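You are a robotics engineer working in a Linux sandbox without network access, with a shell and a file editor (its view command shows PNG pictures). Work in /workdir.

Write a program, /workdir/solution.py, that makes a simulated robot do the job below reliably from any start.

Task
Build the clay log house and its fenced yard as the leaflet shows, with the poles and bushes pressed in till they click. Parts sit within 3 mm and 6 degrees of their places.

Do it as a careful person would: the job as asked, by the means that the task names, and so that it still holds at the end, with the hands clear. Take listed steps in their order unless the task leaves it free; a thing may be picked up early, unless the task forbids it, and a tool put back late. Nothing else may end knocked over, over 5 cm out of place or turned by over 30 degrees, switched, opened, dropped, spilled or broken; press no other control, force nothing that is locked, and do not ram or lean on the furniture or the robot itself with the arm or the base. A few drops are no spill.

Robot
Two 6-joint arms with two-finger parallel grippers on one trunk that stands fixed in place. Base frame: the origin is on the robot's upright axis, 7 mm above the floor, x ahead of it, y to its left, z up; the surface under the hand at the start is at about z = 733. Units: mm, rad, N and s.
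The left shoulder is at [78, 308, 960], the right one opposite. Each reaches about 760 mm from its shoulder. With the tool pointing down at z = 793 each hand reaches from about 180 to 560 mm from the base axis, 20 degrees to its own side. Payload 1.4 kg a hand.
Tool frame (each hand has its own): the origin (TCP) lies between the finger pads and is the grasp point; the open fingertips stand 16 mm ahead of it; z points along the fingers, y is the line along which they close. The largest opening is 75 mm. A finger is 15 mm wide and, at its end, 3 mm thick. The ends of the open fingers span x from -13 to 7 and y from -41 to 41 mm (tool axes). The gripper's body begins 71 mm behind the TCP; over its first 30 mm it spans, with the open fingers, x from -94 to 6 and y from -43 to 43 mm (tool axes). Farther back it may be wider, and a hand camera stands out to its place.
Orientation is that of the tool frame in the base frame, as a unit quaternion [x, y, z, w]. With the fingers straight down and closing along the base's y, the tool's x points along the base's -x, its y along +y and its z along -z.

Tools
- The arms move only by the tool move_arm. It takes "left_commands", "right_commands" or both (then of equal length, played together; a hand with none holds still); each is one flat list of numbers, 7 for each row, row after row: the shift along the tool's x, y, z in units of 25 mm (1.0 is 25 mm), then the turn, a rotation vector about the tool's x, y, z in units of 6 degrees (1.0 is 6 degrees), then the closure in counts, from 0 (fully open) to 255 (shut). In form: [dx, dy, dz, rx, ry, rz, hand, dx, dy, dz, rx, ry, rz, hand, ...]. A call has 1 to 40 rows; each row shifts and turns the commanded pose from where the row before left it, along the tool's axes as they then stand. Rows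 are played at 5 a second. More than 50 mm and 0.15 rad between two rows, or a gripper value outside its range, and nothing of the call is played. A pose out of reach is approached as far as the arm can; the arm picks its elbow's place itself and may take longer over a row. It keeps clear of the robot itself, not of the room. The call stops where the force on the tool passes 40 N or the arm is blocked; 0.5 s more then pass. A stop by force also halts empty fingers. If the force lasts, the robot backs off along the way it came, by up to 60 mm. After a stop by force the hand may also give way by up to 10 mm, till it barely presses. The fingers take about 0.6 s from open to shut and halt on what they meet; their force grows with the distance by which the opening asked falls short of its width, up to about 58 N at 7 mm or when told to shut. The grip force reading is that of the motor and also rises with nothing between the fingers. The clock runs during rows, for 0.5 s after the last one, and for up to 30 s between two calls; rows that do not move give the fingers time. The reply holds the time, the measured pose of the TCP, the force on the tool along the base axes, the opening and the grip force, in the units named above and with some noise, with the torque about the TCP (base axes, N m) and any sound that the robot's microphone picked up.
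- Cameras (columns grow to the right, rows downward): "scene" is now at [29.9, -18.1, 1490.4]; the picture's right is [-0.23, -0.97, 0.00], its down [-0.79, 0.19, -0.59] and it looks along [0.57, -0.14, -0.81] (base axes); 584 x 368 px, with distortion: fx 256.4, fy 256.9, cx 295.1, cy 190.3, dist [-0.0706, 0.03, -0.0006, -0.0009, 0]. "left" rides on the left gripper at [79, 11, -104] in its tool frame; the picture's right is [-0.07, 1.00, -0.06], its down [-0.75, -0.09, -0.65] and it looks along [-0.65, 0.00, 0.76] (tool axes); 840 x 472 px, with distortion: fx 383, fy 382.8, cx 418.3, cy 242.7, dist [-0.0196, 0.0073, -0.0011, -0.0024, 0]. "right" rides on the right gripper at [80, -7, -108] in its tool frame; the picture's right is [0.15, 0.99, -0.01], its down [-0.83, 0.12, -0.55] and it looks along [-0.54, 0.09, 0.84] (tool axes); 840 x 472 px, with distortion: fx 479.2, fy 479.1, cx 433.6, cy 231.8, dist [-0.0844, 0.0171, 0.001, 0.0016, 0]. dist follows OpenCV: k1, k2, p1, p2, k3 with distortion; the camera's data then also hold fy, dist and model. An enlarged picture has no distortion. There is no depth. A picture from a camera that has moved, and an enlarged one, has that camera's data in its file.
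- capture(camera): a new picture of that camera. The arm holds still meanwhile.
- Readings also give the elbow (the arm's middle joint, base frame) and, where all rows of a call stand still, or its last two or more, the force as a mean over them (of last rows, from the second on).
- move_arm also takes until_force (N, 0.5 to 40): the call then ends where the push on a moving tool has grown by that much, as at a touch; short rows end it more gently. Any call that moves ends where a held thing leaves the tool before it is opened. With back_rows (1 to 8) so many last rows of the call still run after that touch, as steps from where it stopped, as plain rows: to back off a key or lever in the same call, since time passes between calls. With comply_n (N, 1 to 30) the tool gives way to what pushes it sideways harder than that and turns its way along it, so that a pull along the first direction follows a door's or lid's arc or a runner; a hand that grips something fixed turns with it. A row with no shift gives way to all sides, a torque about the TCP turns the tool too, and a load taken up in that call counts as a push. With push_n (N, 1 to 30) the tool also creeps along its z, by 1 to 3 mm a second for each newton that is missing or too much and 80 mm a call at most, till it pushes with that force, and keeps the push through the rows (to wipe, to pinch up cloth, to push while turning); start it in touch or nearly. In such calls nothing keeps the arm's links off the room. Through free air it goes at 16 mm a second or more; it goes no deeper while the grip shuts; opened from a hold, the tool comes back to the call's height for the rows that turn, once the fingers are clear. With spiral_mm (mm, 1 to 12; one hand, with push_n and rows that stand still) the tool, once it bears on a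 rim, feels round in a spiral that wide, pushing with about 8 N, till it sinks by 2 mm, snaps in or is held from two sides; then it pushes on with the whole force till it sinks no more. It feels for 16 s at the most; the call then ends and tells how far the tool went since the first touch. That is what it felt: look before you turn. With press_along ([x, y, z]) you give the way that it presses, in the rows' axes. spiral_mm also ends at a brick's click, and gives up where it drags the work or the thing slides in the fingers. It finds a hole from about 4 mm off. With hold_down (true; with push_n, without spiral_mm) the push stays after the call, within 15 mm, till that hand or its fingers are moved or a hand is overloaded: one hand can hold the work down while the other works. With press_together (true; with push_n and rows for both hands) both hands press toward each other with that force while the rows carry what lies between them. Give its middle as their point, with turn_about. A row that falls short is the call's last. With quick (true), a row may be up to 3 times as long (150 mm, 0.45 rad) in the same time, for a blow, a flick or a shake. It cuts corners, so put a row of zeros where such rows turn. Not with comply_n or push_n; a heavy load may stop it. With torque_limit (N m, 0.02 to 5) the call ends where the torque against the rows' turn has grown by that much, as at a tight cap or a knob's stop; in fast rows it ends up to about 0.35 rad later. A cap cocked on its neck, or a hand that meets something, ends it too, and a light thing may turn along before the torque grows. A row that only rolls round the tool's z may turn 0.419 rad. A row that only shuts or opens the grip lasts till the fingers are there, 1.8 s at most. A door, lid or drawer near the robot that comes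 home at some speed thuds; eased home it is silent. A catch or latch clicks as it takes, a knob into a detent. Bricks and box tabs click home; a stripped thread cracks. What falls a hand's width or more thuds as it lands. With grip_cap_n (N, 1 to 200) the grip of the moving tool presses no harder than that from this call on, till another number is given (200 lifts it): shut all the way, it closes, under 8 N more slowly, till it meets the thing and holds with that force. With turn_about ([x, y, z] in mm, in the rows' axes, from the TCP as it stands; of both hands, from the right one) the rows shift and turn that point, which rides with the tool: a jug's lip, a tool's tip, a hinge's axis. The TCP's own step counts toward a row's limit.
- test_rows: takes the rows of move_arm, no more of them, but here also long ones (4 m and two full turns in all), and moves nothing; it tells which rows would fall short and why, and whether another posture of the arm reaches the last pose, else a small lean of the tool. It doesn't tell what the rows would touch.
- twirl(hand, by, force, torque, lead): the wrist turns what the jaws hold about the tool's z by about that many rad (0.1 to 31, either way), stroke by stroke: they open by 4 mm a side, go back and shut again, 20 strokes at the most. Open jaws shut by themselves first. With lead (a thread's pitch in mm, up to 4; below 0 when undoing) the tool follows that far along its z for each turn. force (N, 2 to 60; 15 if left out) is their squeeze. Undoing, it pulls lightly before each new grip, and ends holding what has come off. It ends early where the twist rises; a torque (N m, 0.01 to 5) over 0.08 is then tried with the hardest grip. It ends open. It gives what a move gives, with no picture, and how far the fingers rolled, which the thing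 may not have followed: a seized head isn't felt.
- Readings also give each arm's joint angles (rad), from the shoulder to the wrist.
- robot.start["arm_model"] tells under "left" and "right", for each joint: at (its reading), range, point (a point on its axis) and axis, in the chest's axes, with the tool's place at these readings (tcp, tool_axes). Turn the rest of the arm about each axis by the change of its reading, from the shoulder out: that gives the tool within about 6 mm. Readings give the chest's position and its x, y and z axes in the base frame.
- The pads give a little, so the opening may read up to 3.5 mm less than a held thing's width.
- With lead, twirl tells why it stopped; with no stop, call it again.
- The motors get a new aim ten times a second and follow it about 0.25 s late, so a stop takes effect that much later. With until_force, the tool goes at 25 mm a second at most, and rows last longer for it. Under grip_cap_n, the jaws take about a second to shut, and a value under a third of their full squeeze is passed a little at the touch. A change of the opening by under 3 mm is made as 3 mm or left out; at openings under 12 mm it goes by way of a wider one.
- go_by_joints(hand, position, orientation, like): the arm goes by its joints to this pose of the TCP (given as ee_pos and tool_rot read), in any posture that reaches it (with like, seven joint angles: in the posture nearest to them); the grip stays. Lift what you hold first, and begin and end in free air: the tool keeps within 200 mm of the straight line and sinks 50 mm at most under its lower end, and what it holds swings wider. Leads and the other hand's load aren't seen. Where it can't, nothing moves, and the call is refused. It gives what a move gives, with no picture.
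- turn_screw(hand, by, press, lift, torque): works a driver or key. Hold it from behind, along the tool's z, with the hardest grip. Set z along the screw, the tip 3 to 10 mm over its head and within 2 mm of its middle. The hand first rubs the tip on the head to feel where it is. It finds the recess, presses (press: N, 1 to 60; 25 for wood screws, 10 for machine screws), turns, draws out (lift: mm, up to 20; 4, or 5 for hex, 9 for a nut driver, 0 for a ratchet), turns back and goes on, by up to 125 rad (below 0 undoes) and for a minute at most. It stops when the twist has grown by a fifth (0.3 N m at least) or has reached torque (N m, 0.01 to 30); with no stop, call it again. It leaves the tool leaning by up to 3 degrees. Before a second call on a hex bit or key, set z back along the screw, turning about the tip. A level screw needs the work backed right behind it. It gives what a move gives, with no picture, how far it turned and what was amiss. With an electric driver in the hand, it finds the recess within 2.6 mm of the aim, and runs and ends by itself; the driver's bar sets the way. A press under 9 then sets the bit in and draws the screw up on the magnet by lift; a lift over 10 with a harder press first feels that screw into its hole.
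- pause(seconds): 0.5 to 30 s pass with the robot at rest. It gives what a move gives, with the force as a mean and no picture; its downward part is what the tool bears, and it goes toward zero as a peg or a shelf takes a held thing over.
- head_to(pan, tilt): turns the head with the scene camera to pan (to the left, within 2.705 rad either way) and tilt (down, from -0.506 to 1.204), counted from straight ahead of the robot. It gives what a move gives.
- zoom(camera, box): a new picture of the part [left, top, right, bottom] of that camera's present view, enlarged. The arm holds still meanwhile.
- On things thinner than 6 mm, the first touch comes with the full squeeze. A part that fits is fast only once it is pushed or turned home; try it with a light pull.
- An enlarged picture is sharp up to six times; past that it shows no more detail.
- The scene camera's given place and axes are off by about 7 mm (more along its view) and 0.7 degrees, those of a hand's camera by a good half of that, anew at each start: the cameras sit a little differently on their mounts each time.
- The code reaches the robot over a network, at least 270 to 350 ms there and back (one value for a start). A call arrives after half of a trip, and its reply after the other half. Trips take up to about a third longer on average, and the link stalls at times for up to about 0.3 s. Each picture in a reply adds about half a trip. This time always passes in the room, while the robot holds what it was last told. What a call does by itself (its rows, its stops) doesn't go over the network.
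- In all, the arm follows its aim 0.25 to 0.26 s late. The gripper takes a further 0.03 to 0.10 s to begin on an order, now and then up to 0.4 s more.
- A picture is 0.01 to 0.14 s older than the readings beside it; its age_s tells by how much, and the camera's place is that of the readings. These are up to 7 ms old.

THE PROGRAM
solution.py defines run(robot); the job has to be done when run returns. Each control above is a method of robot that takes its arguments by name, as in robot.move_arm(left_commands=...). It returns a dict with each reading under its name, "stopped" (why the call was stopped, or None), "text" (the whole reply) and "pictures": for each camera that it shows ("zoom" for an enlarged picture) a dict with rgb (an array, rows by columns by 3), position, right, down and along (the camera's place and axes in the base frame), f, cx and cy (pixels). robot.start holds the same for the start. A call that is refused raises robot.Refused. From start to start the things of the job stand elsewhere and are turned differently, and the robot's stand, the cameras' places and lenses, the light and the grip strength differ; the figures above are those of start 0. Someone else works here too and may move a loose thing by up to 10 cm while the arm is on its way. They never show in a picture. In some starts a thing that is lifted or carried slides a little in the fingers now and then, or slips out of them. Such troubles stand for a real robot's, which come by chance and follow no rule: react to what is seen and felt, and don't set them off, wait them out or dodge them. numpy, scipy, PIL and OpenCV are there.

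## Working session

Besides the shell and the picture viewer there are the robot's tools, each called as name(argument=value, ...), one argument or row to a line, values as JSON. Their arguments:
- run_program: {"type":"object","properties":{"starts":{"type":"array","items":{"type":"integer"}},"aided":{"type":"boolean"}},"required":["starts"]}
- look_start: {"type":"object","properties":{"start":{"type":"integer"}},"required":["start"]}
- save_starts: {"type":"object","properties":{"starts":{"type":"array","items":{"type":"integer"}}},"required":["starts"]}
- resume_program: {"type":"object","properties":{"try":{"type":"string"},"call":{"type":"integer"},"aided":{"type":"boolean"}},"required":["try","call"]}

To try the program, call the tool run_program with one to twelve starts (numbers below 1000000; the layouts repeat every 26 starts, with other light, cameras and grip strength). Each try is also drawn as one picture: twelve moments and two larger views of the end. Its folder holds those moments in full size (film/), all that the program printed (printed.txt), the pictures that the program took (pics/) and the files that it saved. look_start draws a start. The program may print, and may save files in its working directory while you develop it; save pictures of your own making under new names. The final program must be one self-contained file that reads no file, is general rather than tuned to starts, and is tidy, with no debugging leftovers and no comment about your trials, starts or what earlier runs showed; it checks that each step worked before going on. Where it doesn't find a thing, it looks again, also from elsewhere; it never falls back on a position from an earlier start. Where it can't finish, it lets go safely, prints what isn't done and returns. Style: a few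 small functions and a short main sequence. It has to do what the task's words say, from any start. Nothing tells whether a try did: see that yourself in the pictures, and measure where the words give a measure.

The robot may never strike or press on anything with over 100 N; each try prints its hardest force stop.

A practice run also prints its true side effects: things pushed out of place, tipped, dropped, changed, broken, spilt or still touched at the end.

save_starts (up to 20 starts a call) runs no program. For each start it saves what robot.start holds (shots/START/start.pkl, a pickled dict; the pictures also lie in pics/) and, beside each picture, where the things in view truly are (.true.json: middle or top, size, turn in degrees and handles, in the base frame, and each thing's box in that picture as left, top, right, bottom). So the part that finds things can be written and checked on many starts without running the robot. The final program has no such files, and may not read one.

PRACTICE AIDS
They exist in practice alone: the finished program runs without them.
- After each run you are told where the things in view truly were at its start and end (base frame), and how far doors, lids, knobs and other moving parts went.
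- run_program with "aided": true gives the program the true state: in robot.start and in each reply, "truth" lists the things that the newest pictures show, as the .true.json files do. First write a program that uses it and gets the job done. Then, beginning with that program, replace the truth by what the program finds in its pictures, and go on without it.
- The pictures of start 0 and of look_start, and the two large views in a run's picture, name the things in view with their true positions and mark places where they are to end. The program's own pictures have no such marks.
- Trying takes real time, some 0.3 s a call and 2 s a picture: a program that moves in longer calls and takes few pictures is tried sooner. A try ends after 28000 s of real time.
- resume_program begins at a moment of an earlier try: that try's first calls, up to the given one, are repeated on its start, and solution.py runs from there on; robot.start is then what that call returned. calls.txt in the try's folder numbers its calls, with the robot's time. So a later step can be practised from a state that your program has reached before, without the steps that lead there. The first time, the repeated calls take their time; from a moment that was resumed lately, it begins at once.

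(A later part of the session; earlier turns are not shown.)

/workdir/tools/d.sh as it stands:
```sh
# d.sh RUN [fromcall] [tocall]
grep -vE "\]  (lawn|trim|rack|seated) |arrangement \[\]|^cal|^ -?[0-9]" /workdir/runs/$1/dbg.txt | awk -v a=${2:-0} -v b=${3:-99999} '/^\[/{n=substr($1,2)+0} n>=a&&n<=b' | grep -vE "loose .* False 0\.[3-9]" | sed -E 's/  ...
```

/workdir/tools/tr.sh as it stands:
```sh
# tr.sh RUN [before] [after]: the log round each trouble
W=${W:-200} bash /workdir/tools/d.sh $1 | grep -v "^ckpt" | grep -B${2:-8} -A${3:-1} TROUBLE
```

View /workdir/v/a.png

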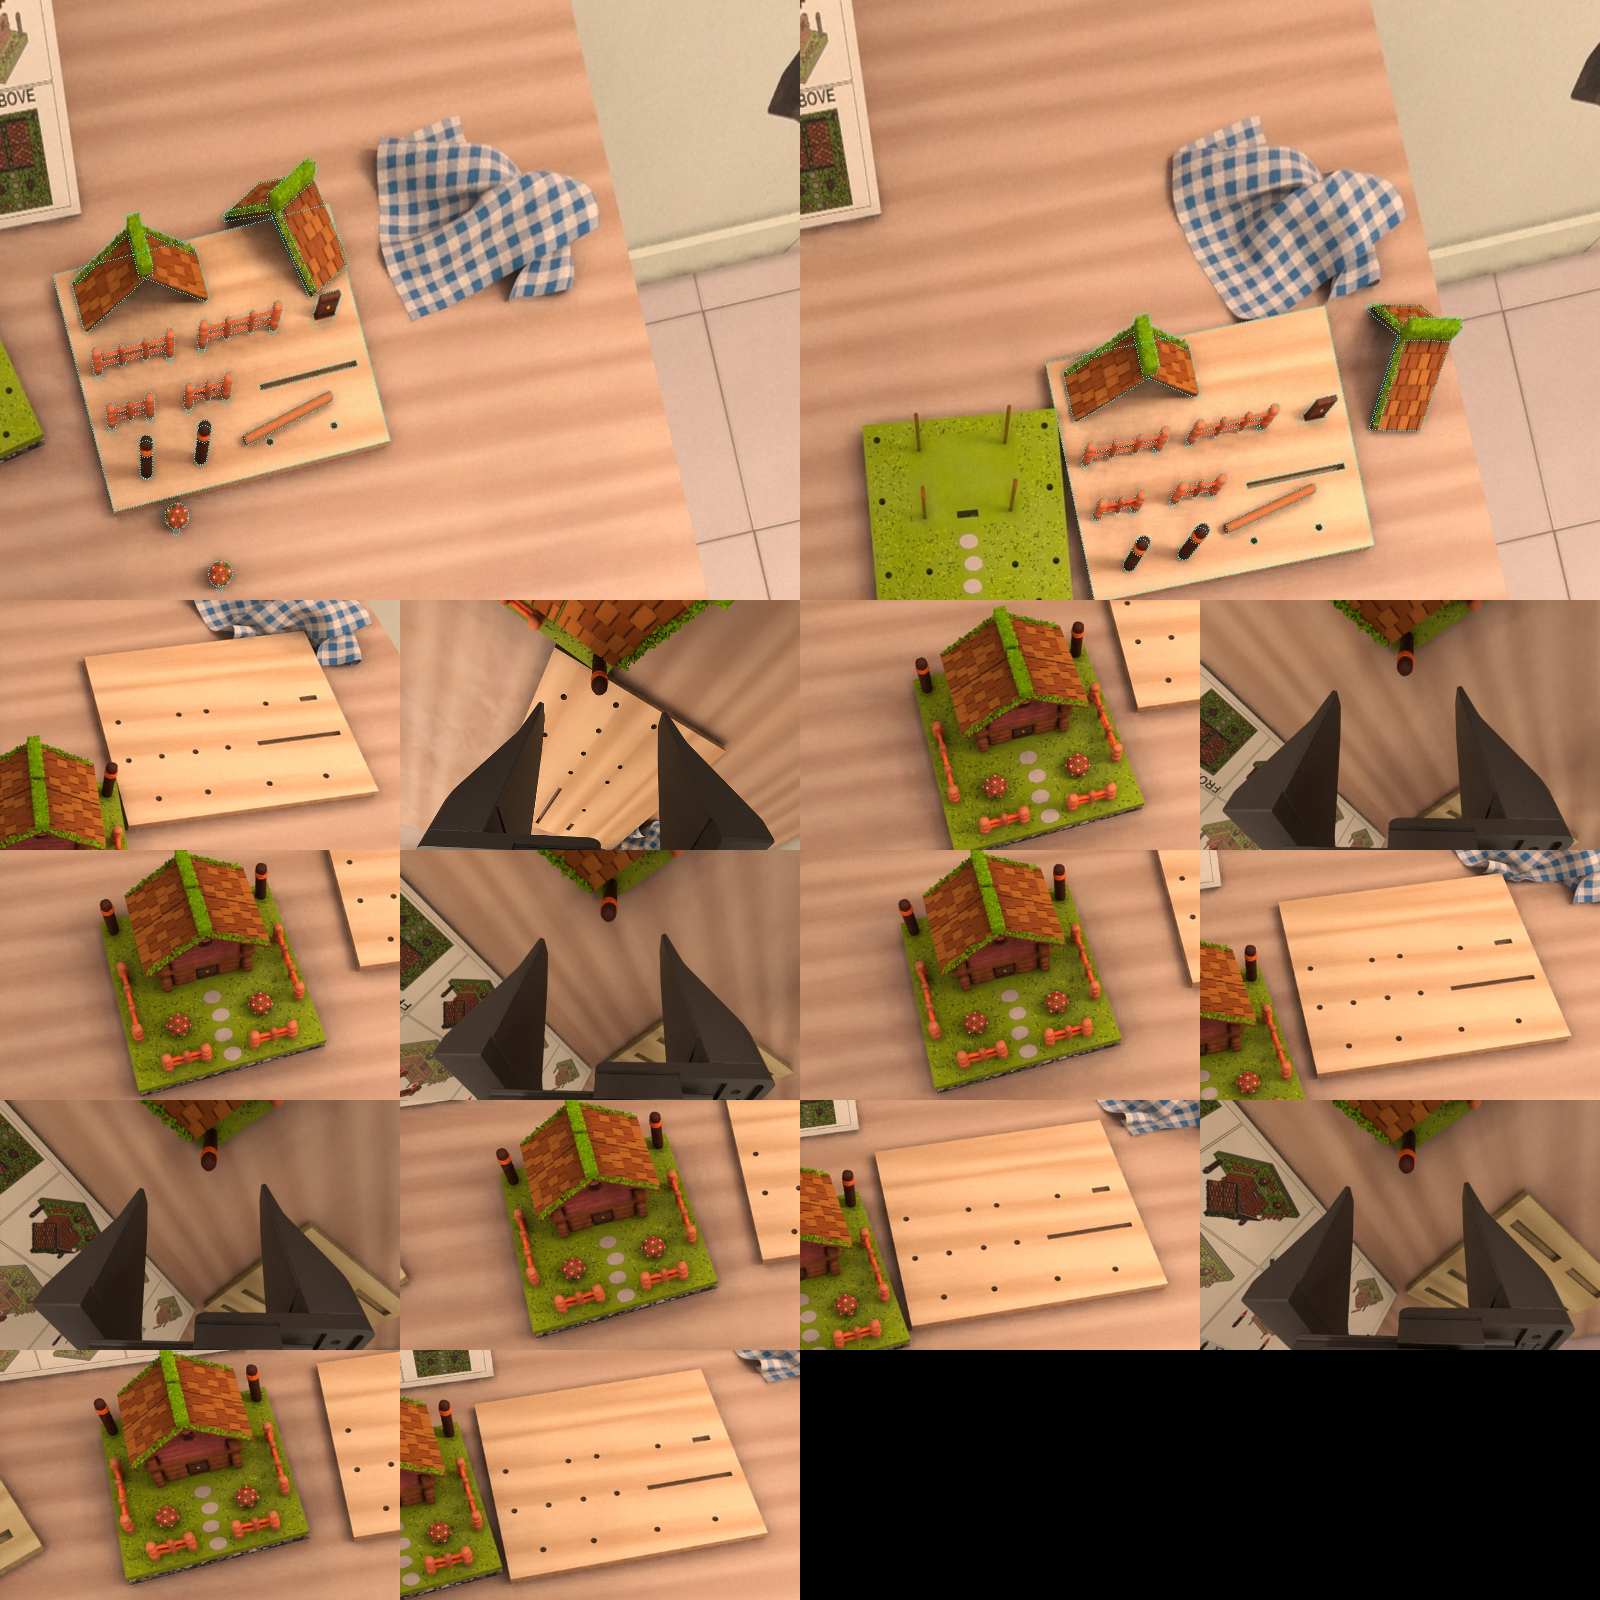

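```bash
cd /workdir; W=260 bash tools/d.sh 037_start16 795 | head -50; bash tools/tr.sh 037_start14 5 2; bash tools/tr.sh 037_start15 7 7
```

```text
[797] landed [-0.7 2 9.5 0.5 1.3 -0.2] [5.2, 4.6, 7.3]
[798] probed [-0.8 0 14.1 0.5 1.3 -0.1] [-6.9, -3.7, 5.5]
[804] located #62 gable 0.64 [-0.8 -0.1 -0.6 0.1 0.3 -0.3] 0.64 0.38 0.60 0.19 true[1.1 -0.1 0.9] yaw -1 tilt 1/1
[806] landed [0.6 2.3 0.7 0.8 0.5 -0.1] [2.1, 1.5, 1.3]
[807] probed [1.2 -0 -2.6 0.4 0.1 0.1] [4.9, 3.4, 8.4]
[808] pushed 5 [0.5 -1.5 -2.6 -0.4 -0.2 0.1] [-5.6, -4.4, 2.2] []
[814] located #63 gable 0.61 [0.5 -0.2 0.3 0.4 -0.4 0.1] 0.60 0.59 0.61 0.61 true[0.8 -0.6 0.6] yaw -0 tilt 0/1
ckpt 814
[814] ===== beam
[819] located #64 beam 0.56 [2.9 -3.1 -7.3 -0.5 0.5 -0.9] 0.63 0.47 0.37 0.64 true[-3.3 -1 5.9] yaw -1 tilt 13/3
[827] gripped [-0.6 2 4.6 0.3 0.2 0.1] 8.5
[828] ===== pass left [430 0 970 12.2 -45.4 -143.9]
[831] TROUBLE Stuck('the right arm finds no clear way') travel < examine < hand_over < onward_hold < place_part | 
ckpt 831
[849] surveyed; missing [] wall [586 -0.5]
[849] ===== pass left [430 0 970 12.2 -45.4 -143.9]
[852] TROUBLE Stuck('the right arm finds no clear way') travel < examine < hand_over < onward_hold < place_part | 
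ckpt 852
[870] surveyed; missing [] wall [586 -0.5]
[870] ===== pass left [430 0 970 12.2 -45.4 -143.9]
[873] TROUBLE Stuck('the right arm finds no clear way') travel < examine < hand_over < onward_hold < place_part | 
ckpt 873
[891] surveyed; missing [] wall [586 -0.5]
[891] ===== pass left [430 0 970 12.2 -45.4 -143.9]
[894] TROUBLE Stuck('the right arm finds no clear way') travel < examine < hand_over < onward_hold < place_part | 
ckpt 894
[912] surveyed; missing [] wall [586 -0.5]
[912] ===== pass left [430 0 970 12.2 -45.4 -143.9]
[915] TROUBLE Stuck('the right arm finds no clear way') travel < examine < hand_over < onward_hold < place_part | 
ckpt 915
[64] ===== drag lawn [-211.9 25.9] left dowel [-92.2 11.3]
[72] gripped [0.9 2.2 -2 0.2 0.1 0.1] 3.8
[77] hauled [-92.2 11.3] [-91.3 17.7 -3.9 -0.1 0.6 1.4] [8.4, 3.2, 1.2]
[83] arrangement [('lawn', array([-134., 27.])), ('wall rack', array([-130, 0]))]
[83] ===== drag lawn [-134 26.7] right dowel [-113.3 22.6]
[85] TROUBLE Lost('the lawn has moved') lawn_view < drag < bring_near | 
[100] surveyed; missing [] wall [528 4.6]
[100] arrangement [('lawn', array([-213., 84.])), ('wall rack', array([-130, 0]))]
--
[264] located #10 lower side wall 0.76 [-0.3 -0.3 -0.2 0.4 0.2 -0.1] 0.76 0.76 0.76 0.76 true[-0.3 -0.2 0.2] yaw 0 tilt 0/0
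[264] ===== door
[270] located #11 door 0.6 [-3.4 -0 -2.8 0.9 -0.5 -1 ] 0.61 0.57 0.51 0.60 true[2.6 0.7 1.9] yaw 2 tilt 0/0
[278] gripped [-0.8 -0.3 -2.5 -0 -0 -0.1] 5.1
[279] fetched door left 1.06
[286] TROUBLE Lost('the door is not made out') sight < measure < insert < _dropping < place_part | 
[303] surveyed; missing [] wall [528 4.6]
[303] fetched door left 0.1
[463] gripped [-1.6 -0.4 -1.2 0.1 0.3 -0 ] 22.4
[464] fetched bush right 2.78
[477] located #35 bush 0.6 [-0.8 0.5 0.4 -1.3 -0.9 -0 ] 0.35 0.48 
[483] located #36 bush 0.6 [-10.9 -2.2 0.1 -0.2 2 0 ] 0.51 0.51 
[490] gripped [1 0.4 0.7 0.1 -0.3 -0.1] 20.1
[491] fetched bush right 2.7
[495] located #37 bush 0.46 [6.9 4.9 -1.1 14.6 8.5 0 ] 0.23 
[496] TROUBLE Trouble('the bush has slid too far in the fingers') measure < insert < _dropping < place_part | 
[513] surveyed; missing [] wall [624 9.1]
[513] fetched bush right 6.44
[526] located #38 bush 0.6 [1.1 7.3 6.5 -16 34.7 0 ] 0.30 0.00 
[534] located #39 bush 0.6 [8.5 -7.8 7 -54.2 -68.1 0 ] 0.50 0.50 
[542] gripped [-1.2 -1.3 -1 -0.1 0.3 -0.2] 21.4
[543] fetched bush right 2.48
[547] located #40 bush 0.6 [-0.4 -0.7 0.4 -2.5 -0.5 0 ] 0.49 
```

```bash
cd /workdir && ls && wc -l src/*.py && cat mk.sh && cat dev/dbg.py
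```

```text
dev
mk.sh
pics
runs
shots
solution.py
src
start0
tools
v
    85 src/a_geometry.py
   179 src/b_parts.py
   250 src/c_views.py
   162 src/d_outlines.py
   285 src/e_arm.py
   254 src/f_survey.py
   375 src/g_plans.py
   290 src/h_hands.py
   129 src/i_fitting.py
   143 src/j_boards.py
   195 src/k_main.py
  2347 total
#!/bin/bash
# mk.sh [run call]
cd /workdir; cat src/*.py ${MAIN:-} dev/dbg.py > solution.py
if [ -n "$1" ]; then echo "RESUME=('$1',$2)" >> solution.py; else echo "RESUME=None" >> solution.py; fi
python3 -c "compile(open('solution.py').read(),'s','exec')"

# ---- development hooks
import pickle, time, traceback
np.set_printoptions(precision=2, suppress=True, linewidth=200)
LOG=[]; REPLIES=[]
def P(*a):
    print(*a,file=open('dbg.txt','a'))
class Spy:
    def __init__(s,robot): s.r=robot; s.start=robot.start; s.Refused=robot.Refused; s.n=0; s.t=0
    def __getattr__(s,name):
        def call(**kw):
            r=getattr(s.r,name)(**kw); s.n+=1; s.t=r.get('time_s',s.t)
            REPLIES.append((name,kw,{k:({c:{a:b for a,b in p.items() if a!='rgb'} for c,p in v.items()} if k=='pictures' else v) for k,v in r.items()}))
            return r
        return call
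_ls=least_squares
def least_squares(f,x,**kw):
    r=_ls(f,x,**kw)
    if len(x)==34 and kw['loss']=='cauchy': P('cal',r.x,'res',np.sort(abs(f(r.x)))[-4:])
    return r
_run=run
def run(robot):
    global SPY
    SPY=Spy(robot); t0=time.time()
    try: _run(SPY)
    finally:
        pickle.dump(dict(start=dict(SPY.start),replies=REPLIES,log=LOG),open('log.pkl','wb')); print('real s',round(time.time()-t0),'cpu',round(time.process_time()))
import os
NPIC=[0]
def SOUND(r): return [l for l in r['text'].split('\n') if 'heard' in l]
def DBG(tag,*a):
    if a and isinstance(a[0],list) and a[0] and isinstance(a[0][0],View):
        views,thing=a[:2]; a=(thing.kind,)+a[2:]; NPIC[0]+=1; ims=[]
        for v in views:
            im=np.ascontiguousarray(v.rgb[...,::-1]); im[cv2.morphologyEx(v.cover,cv2.MORPH_GRADIENT,np.ones((2,2)))>0]=(255,0,255)
            for p in v.project(outline(v,thing.kind,thing.pose,3/v.scale(thing.pose[:3,3]))[0]).round().astype(int):
                if 0<=p[1]<im.shape[0] and 0<=p[0]<im.shape[1]: im[p[1],p[0]]=(255,255,0)
            ims.append(im)
        cv2.imwrite(f'o{NPIC[0]:03d}.jpg',np.hstack(ims),[cv2.IMWRITE_JPEG_QUALITY,93])
        pickle.dump(([dict(rgb=v.rgb,lens=v.lens,pose=v.pose,cover=v.cover) for v in views],thing.__dict__),open(f'o{NPIC[0]:03d}.pkl','wb')); tag+=f' #{NPIC[0]}'
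    P(f'[{SPY.n} {SPY.t:.0f}s]',tag,*[np.round(x,1) if isinstance(x,np.ndarray) else round(x,2) if isinstance(x,float) else x for x in a])
class _Pk(pickle.Pickler):
    def persistent_id(s,o):
        if isinstance(o,Spy): return 'robot'
        if isinstance(o,type) and globals().get(o.__name__) is o and o.__module__==Spy.__module__: return o.__name__
class _Un(pickle.Unpickler):
    def persistent_load(s,k): return SPY if k=='robot' else globals()[k]
T0=time.time(); LIMIT=5000
def CKPT(*state):
    state[0].plan.__dict__.pop('colours',0)
    _Pk(open(f'ck{SPY.n}.pkl','wb')).dump(state); P('ckpt',SPY.n)
    if time.time()-T0>LIMIT: raise SystemError('time limit')
def RESTORE(robot):
    SPY.n=RESUME[1]; SPY.start=pickle.load(open(f'/workdir/runs/{RESUME[0]}/log.pkl','rb'))['start']; st=_Un(open(f'/workdir/runs/{RESUME[0]}/ck{RESUME[1]}.pkl','rb')).load()
    if len(st[0].fixtures)==3: st[0].fixtures.insert(2,Thing('neck',np.eye(4)))
    st[0].hands=st[1]; st[0].setbacks=0; st[1][0].clicks=st[1][1].clicks=0; st[0].__dict__.setdefault('latest',None); st[0].__dict__.setdefault('phantoms',[])
    return st
KINDS={'log gable':'gable','plank door':'door','ridge beam':'beam','corner pole':'pole','rose bush':'bush'}
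STATE={}
def TRUE(thing):
    """truth minus estimate, in the part's axes"""
    sc=STATE.get('scene'); lawn=part=None
    pts=np.vstack(pieces_of(thing.kind,np.eye(4))); c=apply(thing.pose,(pts.max(0)+pts.min(0))/2)
    for n,kw,r in REPLIES[::-1]:
        lawn=next((t for t in r.get('truth') or [] if 'lawn' in t['name']),None)
        if lawn: break
    if not lawn or not sc: return ''
    W=sc.lawn.pose@inv(shift(*np.array(lawn['centre'])-[0,0,21])@turn('z',lawn['yaw']))
    o=[(apply(W,t['centre'])-c,t) for t in REPLIES[-1][2].get('truth') or [] if KINDS.get(t['name'],t['name'])==thing.kind]
    if not o: return ''
    d,t=min(o,key=lambda e:norm(e[0])); yaw=(t['yaw']+heading(W[:,0])-heading(thing.pose[:,0])+45)%90-45
    return f"true{np.round(d@thing.pose[:3,:3],1)} yaw {yaw:.0f} tilt {t['tilt']}/{np.degrees(np.arccos(min(1,thing.pose[2,2]))):.0f}"
def LOCATED(views,part,spread,floor,found,score,options):
    DBG('located',views,found,score,untwist(inv(part.pose)@found.pose),' '.join(f'{s:.2f}' for s,_ in options),TRUE(found))
    pickle.dump((part.pose,spread,floor),open(f'g{NPIC[0]:03d}.pkl','wb'))
def TROUBLE(t):
    DBG('TROUBLE',repr(t),' < '.join(f.name for f in traceback.extract_tb(t.__traceback__)[:0:-1]),'|',REPLIES[-1][2]['text'][:300].replace('\n',' / ') if REPLIES[-1][2].get('stopped') else '')
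def SURVEYED(sc):
    STATE['scene']=sc; v=sc.plan; im=np.ascontiguousarray(v.rgb[...,::-1])
    for t in sc.parts+sc.racks:
        for p in v.project(outline(v,t.kind,t.pose,2.5)[0]).round().astype(int):
            if 0<=p[1]<im.shape[0] and 0<=p[0]<im.shape[1]: im[p[1],p[0]]=(255,255,0)
    cv2.imwrite(f's{SPY.n}.jpg',im); DBG('surveyed; missing',sc.missing,'wall',untwist(sc.fixtures[-1].pose)[[1,5]])
    pickle.dump(dict(plan=dict(rgb=v.rgb,lens=v.lens,pose=v.pose),lawn=sc.lawn.pose,built=sc.built),open(f's{SPY.n}.pkl','wb'))
TRIES=5
def SOUGHT(hand,views,part,fallen,score,found):
    sc=hand.scene; f=found or fallen
    DBG('sought',[hand.screened(v,f,part) for v in views],f,score,untwist(f.pose),TRUE(f))
    pickle.dump(dict(part=part.pose,fallen=fallen.pose,things=[t.__dict__ if t is not sc.lawn else dict(kind='lawn',pose=t.pose) for t in sc.things if t is not part]),open(f'k{NPIC[0]:03d}.pkl','wb'))
_LOC=LOCATED
def LOCATED(*a):
    if not any(f.name=='seek' for f in traceback.extract_stack()): _LOC(*a)
# deliberate drops
DROPS=os.path.exists('/workdir/dev/drops.txt') and dict(l.strip().split(':') for l in open('/workdir/dev/drops.txt') if ':' in l) or {}
_ins=Fitting.insert
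def _dropping(self):
    h=self.hand; sc=h.scene; done=sc.__dict__.setdefault('dropped',[])
    if self.kind in DROPS and self.kind not in done:
        done.append(self.kind); rs=np.random.RandomState(int(abs(h.pose[0,3])*100)); lo,hi=map(float,DROPS[self.kind].split())
        goal=h.holding(shift(z=ENTRIES[self.kind][0]+30)@self.seat); f=rs.uniform(lo,hi); mid=nudged(h.pose,f*difference(goal,h.pose)); mid[2,3]=max(mid[2,3],sc.height+110)
        while h.room(h.inverse(mid),Obstacles(sc.things),h.other.bulk())<15 and mid[2,3]<1000: mid[2,3]+=10
        h.travel(mid); h.opening=h.width+10; h.play([h.aim]); h.opening=0; h.play([h.aim]); DBG('DROPPED',self.kind,f,mid[:3,3])
        raise Trouble('the held thing left the tool')
    return _ins(self)
Fitting.insert=_dropping
```

```bash
cd /workdir && cat src/j_boards.py src/k_main.py
```

```text
# ---------------------------------------------------------------- bringing things within reach

HANDLES = {  # what a board may be dragged by, and by how many mm off its middle the grip keeps it from turning
    'dowel': 12, 'pole': 12, 'short fence': 25, 'long fence': 25, **dict.fromkeys(('door', *WALLS), 70)}


def fetch(choose):
    """Takes a part by the hold that is chosen, and chosen again after a close look at it."""
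    examined = []
    while True:
        hold = choose()
        if (hold.arm, hold.part) in examined:
            hold.arm.take(hold.part, hold.grip)
            return hold
        hold.arm.examine(hold.part, hold.grip)
        hold.part.pose = levelled(hold.part)
        examined.append((hold.arm, hold.part))


def way_aside(scene, hands, part, lanes, ghosts=()):
    """The easiest way to lay a part down outside these lanes, and clear of things that are yet to come, or None."""
    holds = takings(hands, scene.things, part)
    return holds and way_to_rest(holds, resting_places(scene, part, lanes), Obstacles([*scene.things, *ghosts], part))


def on_table(scene, part):
    """Whether a part rests on the table, if only with one end."""
    feet = part.points[marks(part.kind)[:, 2] < 5]
    borne = feet[scene.support(feet) > scene.height, :2].astype(np.float32)
    if len(borne) in (0, len(feet)):
        return len(borne) == 0
    return cv2.pointPolygonTest(cv2.convexHull(borne), part.middle[:2], True) < -2 - 6 * (part.kind == 'bush')


def clear_lanes(scene, hands, shifts):
    """Takes away what lies in the way of the boards, or only half on one."""
    def choose():
        hold = way_aside(scene, hands, part, lanes, ghosts)
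        if not hold:
            raise Stuck(f'the {part.kind} cannot be laid aside')
        return hold

    lanes = [footprint([board], [10 * unit(way), way], 25 if board is scene.lawn else 12) for board, way in shifts]
    ghosts = [Thing(thing.kind, shift(*way) @ thing.pose) for board, way in shifts for thing in scene.riders(board)]
    for part in list(scene.parts):
        if on_table(scene, part) and overlap(lanes[0], footprint([part])):
            DBG('===== aside', part.kind)
            try:
                hold = fetch(choose)
                hold.arm.lay_down(hold.pose)
            except Stuck as stuck:
                print(stuck)


def best_pull(scene, hands, board, way):
    """The hold by which a board is dragged farthest on its way without turning much, and that stretch of the way."""
    things, options, radius = scene.things, [], norm(HALVES[board.kind]) / 1.8
    askew = (difference(scene.homes[board.kind], board.pose)[5] + 90) % 180 - 90
    for handle in things:
        inside = (abs(apply(inv(board.pose), handle.pose[:3, 3])) < (*HALVES[board.kind], RACK_TOP + 3)).all()
        if inside and handle.kind in HANDLES and handle.pose[2, 2] > 0.98:
            lever = np.cross(handle.pose[:3, 3] - board.pose[:3, 3], (*unit(way), 0))[2]
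            rate = np.degrees(np.copysign(max(abs(lever) - HANDLES[handle.kind], 1), lever) / (radius ** 2 + lever ** 2))
            stretch = unit(way) * np.clip((askew + 13 * np.sign(rate)) / rate, 0, norm(way))
            holds = carried(all_holds(hands, handle), [handle.pose], Obstacles(things, handle))
            holds = carried(holds, [shift(*stretch) @ handle.pose], Obstacles(scene.fixtures)) * int(norm(stretch) > 12)
            options += [(norm(stretch) - 2 * hold.cost - abs(askew - rate * norm(stretch)), hold, stretch) for hold in holds]
    if not options:
        raise Stuck(f'the {board.kind} cannot be dragged')
    return best_first(options)[0][1:]


def shove(hand, board, way):
    """Moves a board with the fingers that are on it, then looks where it has got to."""
    start = hand.pose
    hand.haul(way, 11 if board.kind == 'lawn' else 4)
    DBG('hauled', way, difference(hand.pose, start), hand.reply[hand.name + '_wrist_force'])
    hand.scene.move(board, shift(*(hand.pose - start)[:2, 3]) @ board.pose)
    hand.let_go()
    hand.park()
    hand.scene.track(board)


def drag(scene, hands, board, way):
    (_, hand, grip, handle, _), stretch = best_pull(scene, hands, board, way)
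    DBG('===== drag', board.kind, way, hand.name, handle.kind, stretch)
    if board is scene.lawn:
        hand.other.give_way()
        hand.travel(backed(handle.pose @ grip.pose, 50))
        hand.lawn_view(handle)
    else:
        hand.examine(handle, grip)
    hand.grasp(handle, grip)
    shove(hand, board, stretch)


def bring_near(scene, hands):
    """Drags the lawn and the racks till the arms reach all that they have to."""
    for count in range(12):
        shifts = arrangement(scene, hands)
        DBG('arrangement', [(board.kind, way.round()) for board, way in shifts])
        if not shifts:
            break
        free = [hand for hand in hands if not hand.load]
        clear_lanes(scene, free, shifts)
        drag(scene, free, *shifts[0])
    if count:
        scene.survey()


def pushes_home(scene, hands, rack):
    """Ways in which shut fingers may push a rack by an edge toward where it lay: cost, hand, its pose, and way."""
    miss, boards = untwist(inv(rack.pose) @ scene.homes[rack.kind]), [scene.lawn, *scene.racks]
    for (axis, half), share in product(zip(np.eye(3), HALVES[rack.kind]), (1, 0.7, 0.4)):
        way, inward = share * rack.pose[:2, :3] @ (axis * miss[:3]), axis * np.sign(miss[:3])
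        lane = footprint([rack], [way / 2, way + 12 * unit(way)])
        if norm(way) > 14 and not any(overlap(lane, footprint([board])) for board in boards if board is not rack):
            aside = np.clip(((miss[5] + 90) % 180 - 90) * 100 / (norm(way) + 30), -40, 40)
            spot = shift(*-inward * (half + 16)) @ turn('z', heading(inward)) @ shift(0, -aside, 4)
            holds = [Hold(-norm(way), hand, Grip(fingers_at(spot, yaw, pitch), 0, 0, 0), rack, None)
                     for hand, yaw, pitch in product(hands, (-135, -90, 90, 135, 180), PITCHES)]
            holds = carried(holds, [rack.pose], Obstacles(scene.things))
            for hold in carried(holds, [shift(*way) @ rack.pose], Obstacles(scene.things, rack)):
                yield hold.cost, hold.arm, rack.pose @ hold.grip.pose, rack, way + 10 * unit(way)


def put_racks_back(scene, hands):
    """Pushes the racks to where they lay; the lawn is moved back only as far as it is in their way."""
    for _ in range(12):
        astray = [rack for rack in scene.racks if norm((scene.homes[rack.kind] - rack.pose)[:2, 3]) > 32]
        DBG('===== back', [(rack.kind, difference(scene.homes[rack.kind], rack.pose).round()) for rack in astray])
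        if not astray:
            return
        pushes = cheapest_first(chain(*(pushes_home(scene, hands, rack) for rack in astray)))
        if pushes:
            _, hand, tool, rack, way = pushes[0]
            hand.lower(tool, 0)
            shove(hand, rack, way)
        else:
            drag(scene, hands, scene.lawn, 50 * unit((scene.homes['lawn'] - scene.lawn.pose)[:2, 3]))
    raise Stuck('the racks are not back in their places')

# ---------------------------------------------------------------- the job

def ways_on(scene, hands, part, seats):
    """Holds by which a part that cannot go straight to its seat is laid down more handily, freed or passed on."""
    obstacles, holds = Obstacles(scene.things, part), takings(hands, scene.things, part)
    onward = carried(all_holds(hands, part), seats, obstacles)
    if part.kind in LYING and holds and onward:
        yield way_to_rest(holds, resting_places(scene, part, []), obstacles, onward)
    for tilt in range(51, int(np.degrees(np.arccos(0.999 * part.pose[2, 2]))) - 25, 20) if part.kind == 'bush' else ():
        places = resting_places(scene, part, [], ball_lying(tilt))
        yield way_to_rest(takings(hands, scene.things, part, any_grips), places, obstacles)
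    for other in scene.parts:
        if other is not part and other.kind in LYING and norm(other.middle - part.middle) < 130:
            freed = moves(hands, [thing for thing in scene.things if thing is not other], [part], seats)
            yield freed and way_aside(scene, hands, other, [footprint([part], margin=60)])


def next_move(scene, hands, kind, seats):
    """The hold by which to take the next part, strays on the lawn first; it has no pose if it has to be changed."""
    parts = scene.riders(scene.lawn) or [part for part in scene.parts if part.kind == kind]
    wanted = [part for part in parts if part.kind == kind]
    if not parts:
        raise Lost(f'no {kind} is in sight')
    for hold in chain(moves(hands, scene.things, wanted, seats), *(ways_on(scene, hands, part, seats) for part in wanted)):
        if hold:
            return hold
    for give, part in product((0, 3, 6), parts):
        holds, scene.latest = takings(hands, scene.things, part, any_grips, give), part
        passing = part in wanted and way_across(hands, holds, seats, Obstacles(scene.things, part))
        for hold in passing or holds:
            return hold._replace(pose=None)
    raise Stuck(f'no {kind} can be brought to its place')


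def hand_over(scene, giver, hold):
    DBG('===== pass', giver.name, untwist(hold.pose))
    giver.error = np.eye(4)
    hold.arm.park()
    giver.travel(giver.holding(hold.pose))
    part = giver.held
    scene.parts.append(part)
    try:
        hold.arm.examine(part, hold.grip)
        hold.arm.take(part, hold.grip, giver)
    finally:
        scene.parts = [other for other in scene.parts if other is not part]


def resting_hold(scene, hand):
    """A way to lay down what a hand holds: upright, or else as it hangs when the fingers point down."""
    hanging = grounded(hand.load.kind, DOWN @ hand.load.pose)
    for attitude in [None, hanging] if hand.load.kind in STANDING else [hanging]:
        if hold := way_to_rest([hand.hold], resting_places(scene, hand.held, [], attitude), Obstacles(scene.things)):
            return hold
    raise Stuck(f'there is no room for the {hand.load.kind}')


def onward_hold(scene, hands, kind, seats):
    """Passes what is held from hand to hand till it can be set into its seat; gives that hold, or one to lay it down."""
    for passes in range(4):
        giver, obstacles = next(hand for hand in hands if hand.load), Obstacles(scene.things)
        if giver.load.kind != kind:
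            break
        if any(grip.pose is giver.grip.pose for grip in grips_for(kind)):
            for hold in carried([giver.hold], seats, obstacles):
                return hold
        if passes == 3 or not (passing := way_across(hands, [giver.hold], seats, obstacles)):
            break
        hand_over(scene, giver, passing[1])
    return resting_hold(scene, giver)


def place_part(scene, hands, kind, place):
    for _ in range(5):
        seats = turns_of(kind, scene.lawn.pose @ place)
        hold = None if any(hand.load for hand in hands) else fetch(lambda: next_move(scene, hands, kind, seats))
        if hold is None or hold.pose is None:
            hold = onward_hold(scene, hands, kind, seats)
        DBG('fetched', hold.part.kind, hold.arm.name, hold.cost)
        if any(hold.pose is seat for seat in seats):
            fitting = Fitting(hold.arm, hold.pose)
            fitting.insert()
            fitting.release()
            scene.built.append((kind, place))
            return
        hold.arm.lay_down(hold.pose)
    raise Stuck(f'the {kind} does not come to lie handily')


def withdraw(scene, hands, wanted=None):
    """Takes the hands out of the way; they keep only a part of the wanted kind."""
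    for hand in sorted(hands, key=lambda hand: (bool(hand.load), hand.opening < 75)):
        if hand.load:
            hand.note(hand.robot.pause(seconds=1))
            if hand.width < hand.grip.width - 4:
                scene.latest, hand.load = hand.held, None
                scene.parts.append(scene.latest)
        if hand.load:
            hand.lift(shift(z=60) @ hand.pose)
            if hand.load.kind != wanted:
                hand.lay_down(resting_hold(scene, hand).pose)
        elif hand.opening < 75:
            hand.let_go()
        hand.give_way()


def look_again(scene, hands):
    """Looks for the part last dealt with, then over the whole table, and from the hands too for what is still missing."""
    kept = [part for part in scene.parts if part is scene.latest]
    if scene.missing:
        scene.phantoms = []
    if kept and not nearer(hands, scene.latest).seek(scene.latest):
        scene.phantoms.append(kept.pop())
    for hand in hands:
        hand.park()
    scene.survey(kept)
    for hand in hands:
        if scene.missing and not hand.load:
            hand.travel(hand.gazing((430, -170 * hand.side, scene.height), 430, 25 * hand.side, 68))
            plan = plan_of(hand.look(scene.lawn.middle, 1000), lambda point: hand.look(point, 150), scene.height)
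            unseen = cv2.dilate(1 - plan.rgb.any(2).astype(np.uint8), np.ones((15, 15)))
            scene.gather(scene.balanced(plan), FALLEN, unseen | scene.paper, True)
            hand.park()


def persist(scene, hands, action, *details):
    """Tries a step several times, and tells if it worked; after a trouble it withdraws the hands and looks anew."""
    for attempt in range(TRIES):
        try:
            scene.setbacks = attempt
            if attempt:
                withdraw(scene, hands, *details[:1])
                look_again(scene, hands)
            if attempt % 2 and action is place_part:
                bring_near(scene, hands)
            action(scene, hands, *details)
            scene.margin, scene.phantoms = 15, []
            return True
        except Trouble as trouble:
            print(f'{trouble}; looking again')
            TROUBLE(trouble)
            CKPT(scene, hands)
            scene.margin = min(scene.margin + 10 * isinstance(trouble, Stuck), 45)
    with suppress(Trouble):
        withdraw(scene, hands)
    return False


def set_up(robot, hands, pan):
    """Raises and calibrates the arms, and looks over the table."""
    for hand in hands:
        hand.rise()
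    head = Head(robot, pan)
    lawn = Lawn(head)
    calibrate(hands, head, lawn)
    scene = Scene(head, hands, lawn)
    for hand, other in zip(hands, hands[::-1]):
        hand.scene, hand.other = scene, other
    scene.survey()
    scene.homes = {board.kind: board.pose for board in (lawn, *scene.racks)}
    return scene


def find_work(robot, hands):
    """Sets up, if need be again with the head turned otherwise; gives the scene or None."""
    for pan in (0, 0, 0.2, -0.2):
        try:
            return set_up(robot, hands, pan)
        except Trouble as trouble:
            print(f'{trouble}; looking again')
    return None


def run(robot):
    if RESUME: scene, hands = RESTORE(robot)
    else:
        hands = [Hand(robot, 'left'), Hand(robot, 'right')]
        scene = find_work(robot, hands)
    if scene is None:
        print('Nothing is built.')
        return
    STATE['scene'] = scene
    CKPT(scene, hands)
    if not scene.built:
        persist(scene, hands, bring_near)
    for kind, place in list(chain(*STEPS))[len(scene.built):]:
        CKPT(scene, hands)
        DBG('=====', kind)
        if not persist(scene, hands, place_part, kind, place):
            print('Not built:', ', '.join(KIT[len(scene.built):]))
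            return
    CKPT(scene, hands)
    if not persist(scene, hands, put_racks_back):
        print('The racks are not back in their places.')
```

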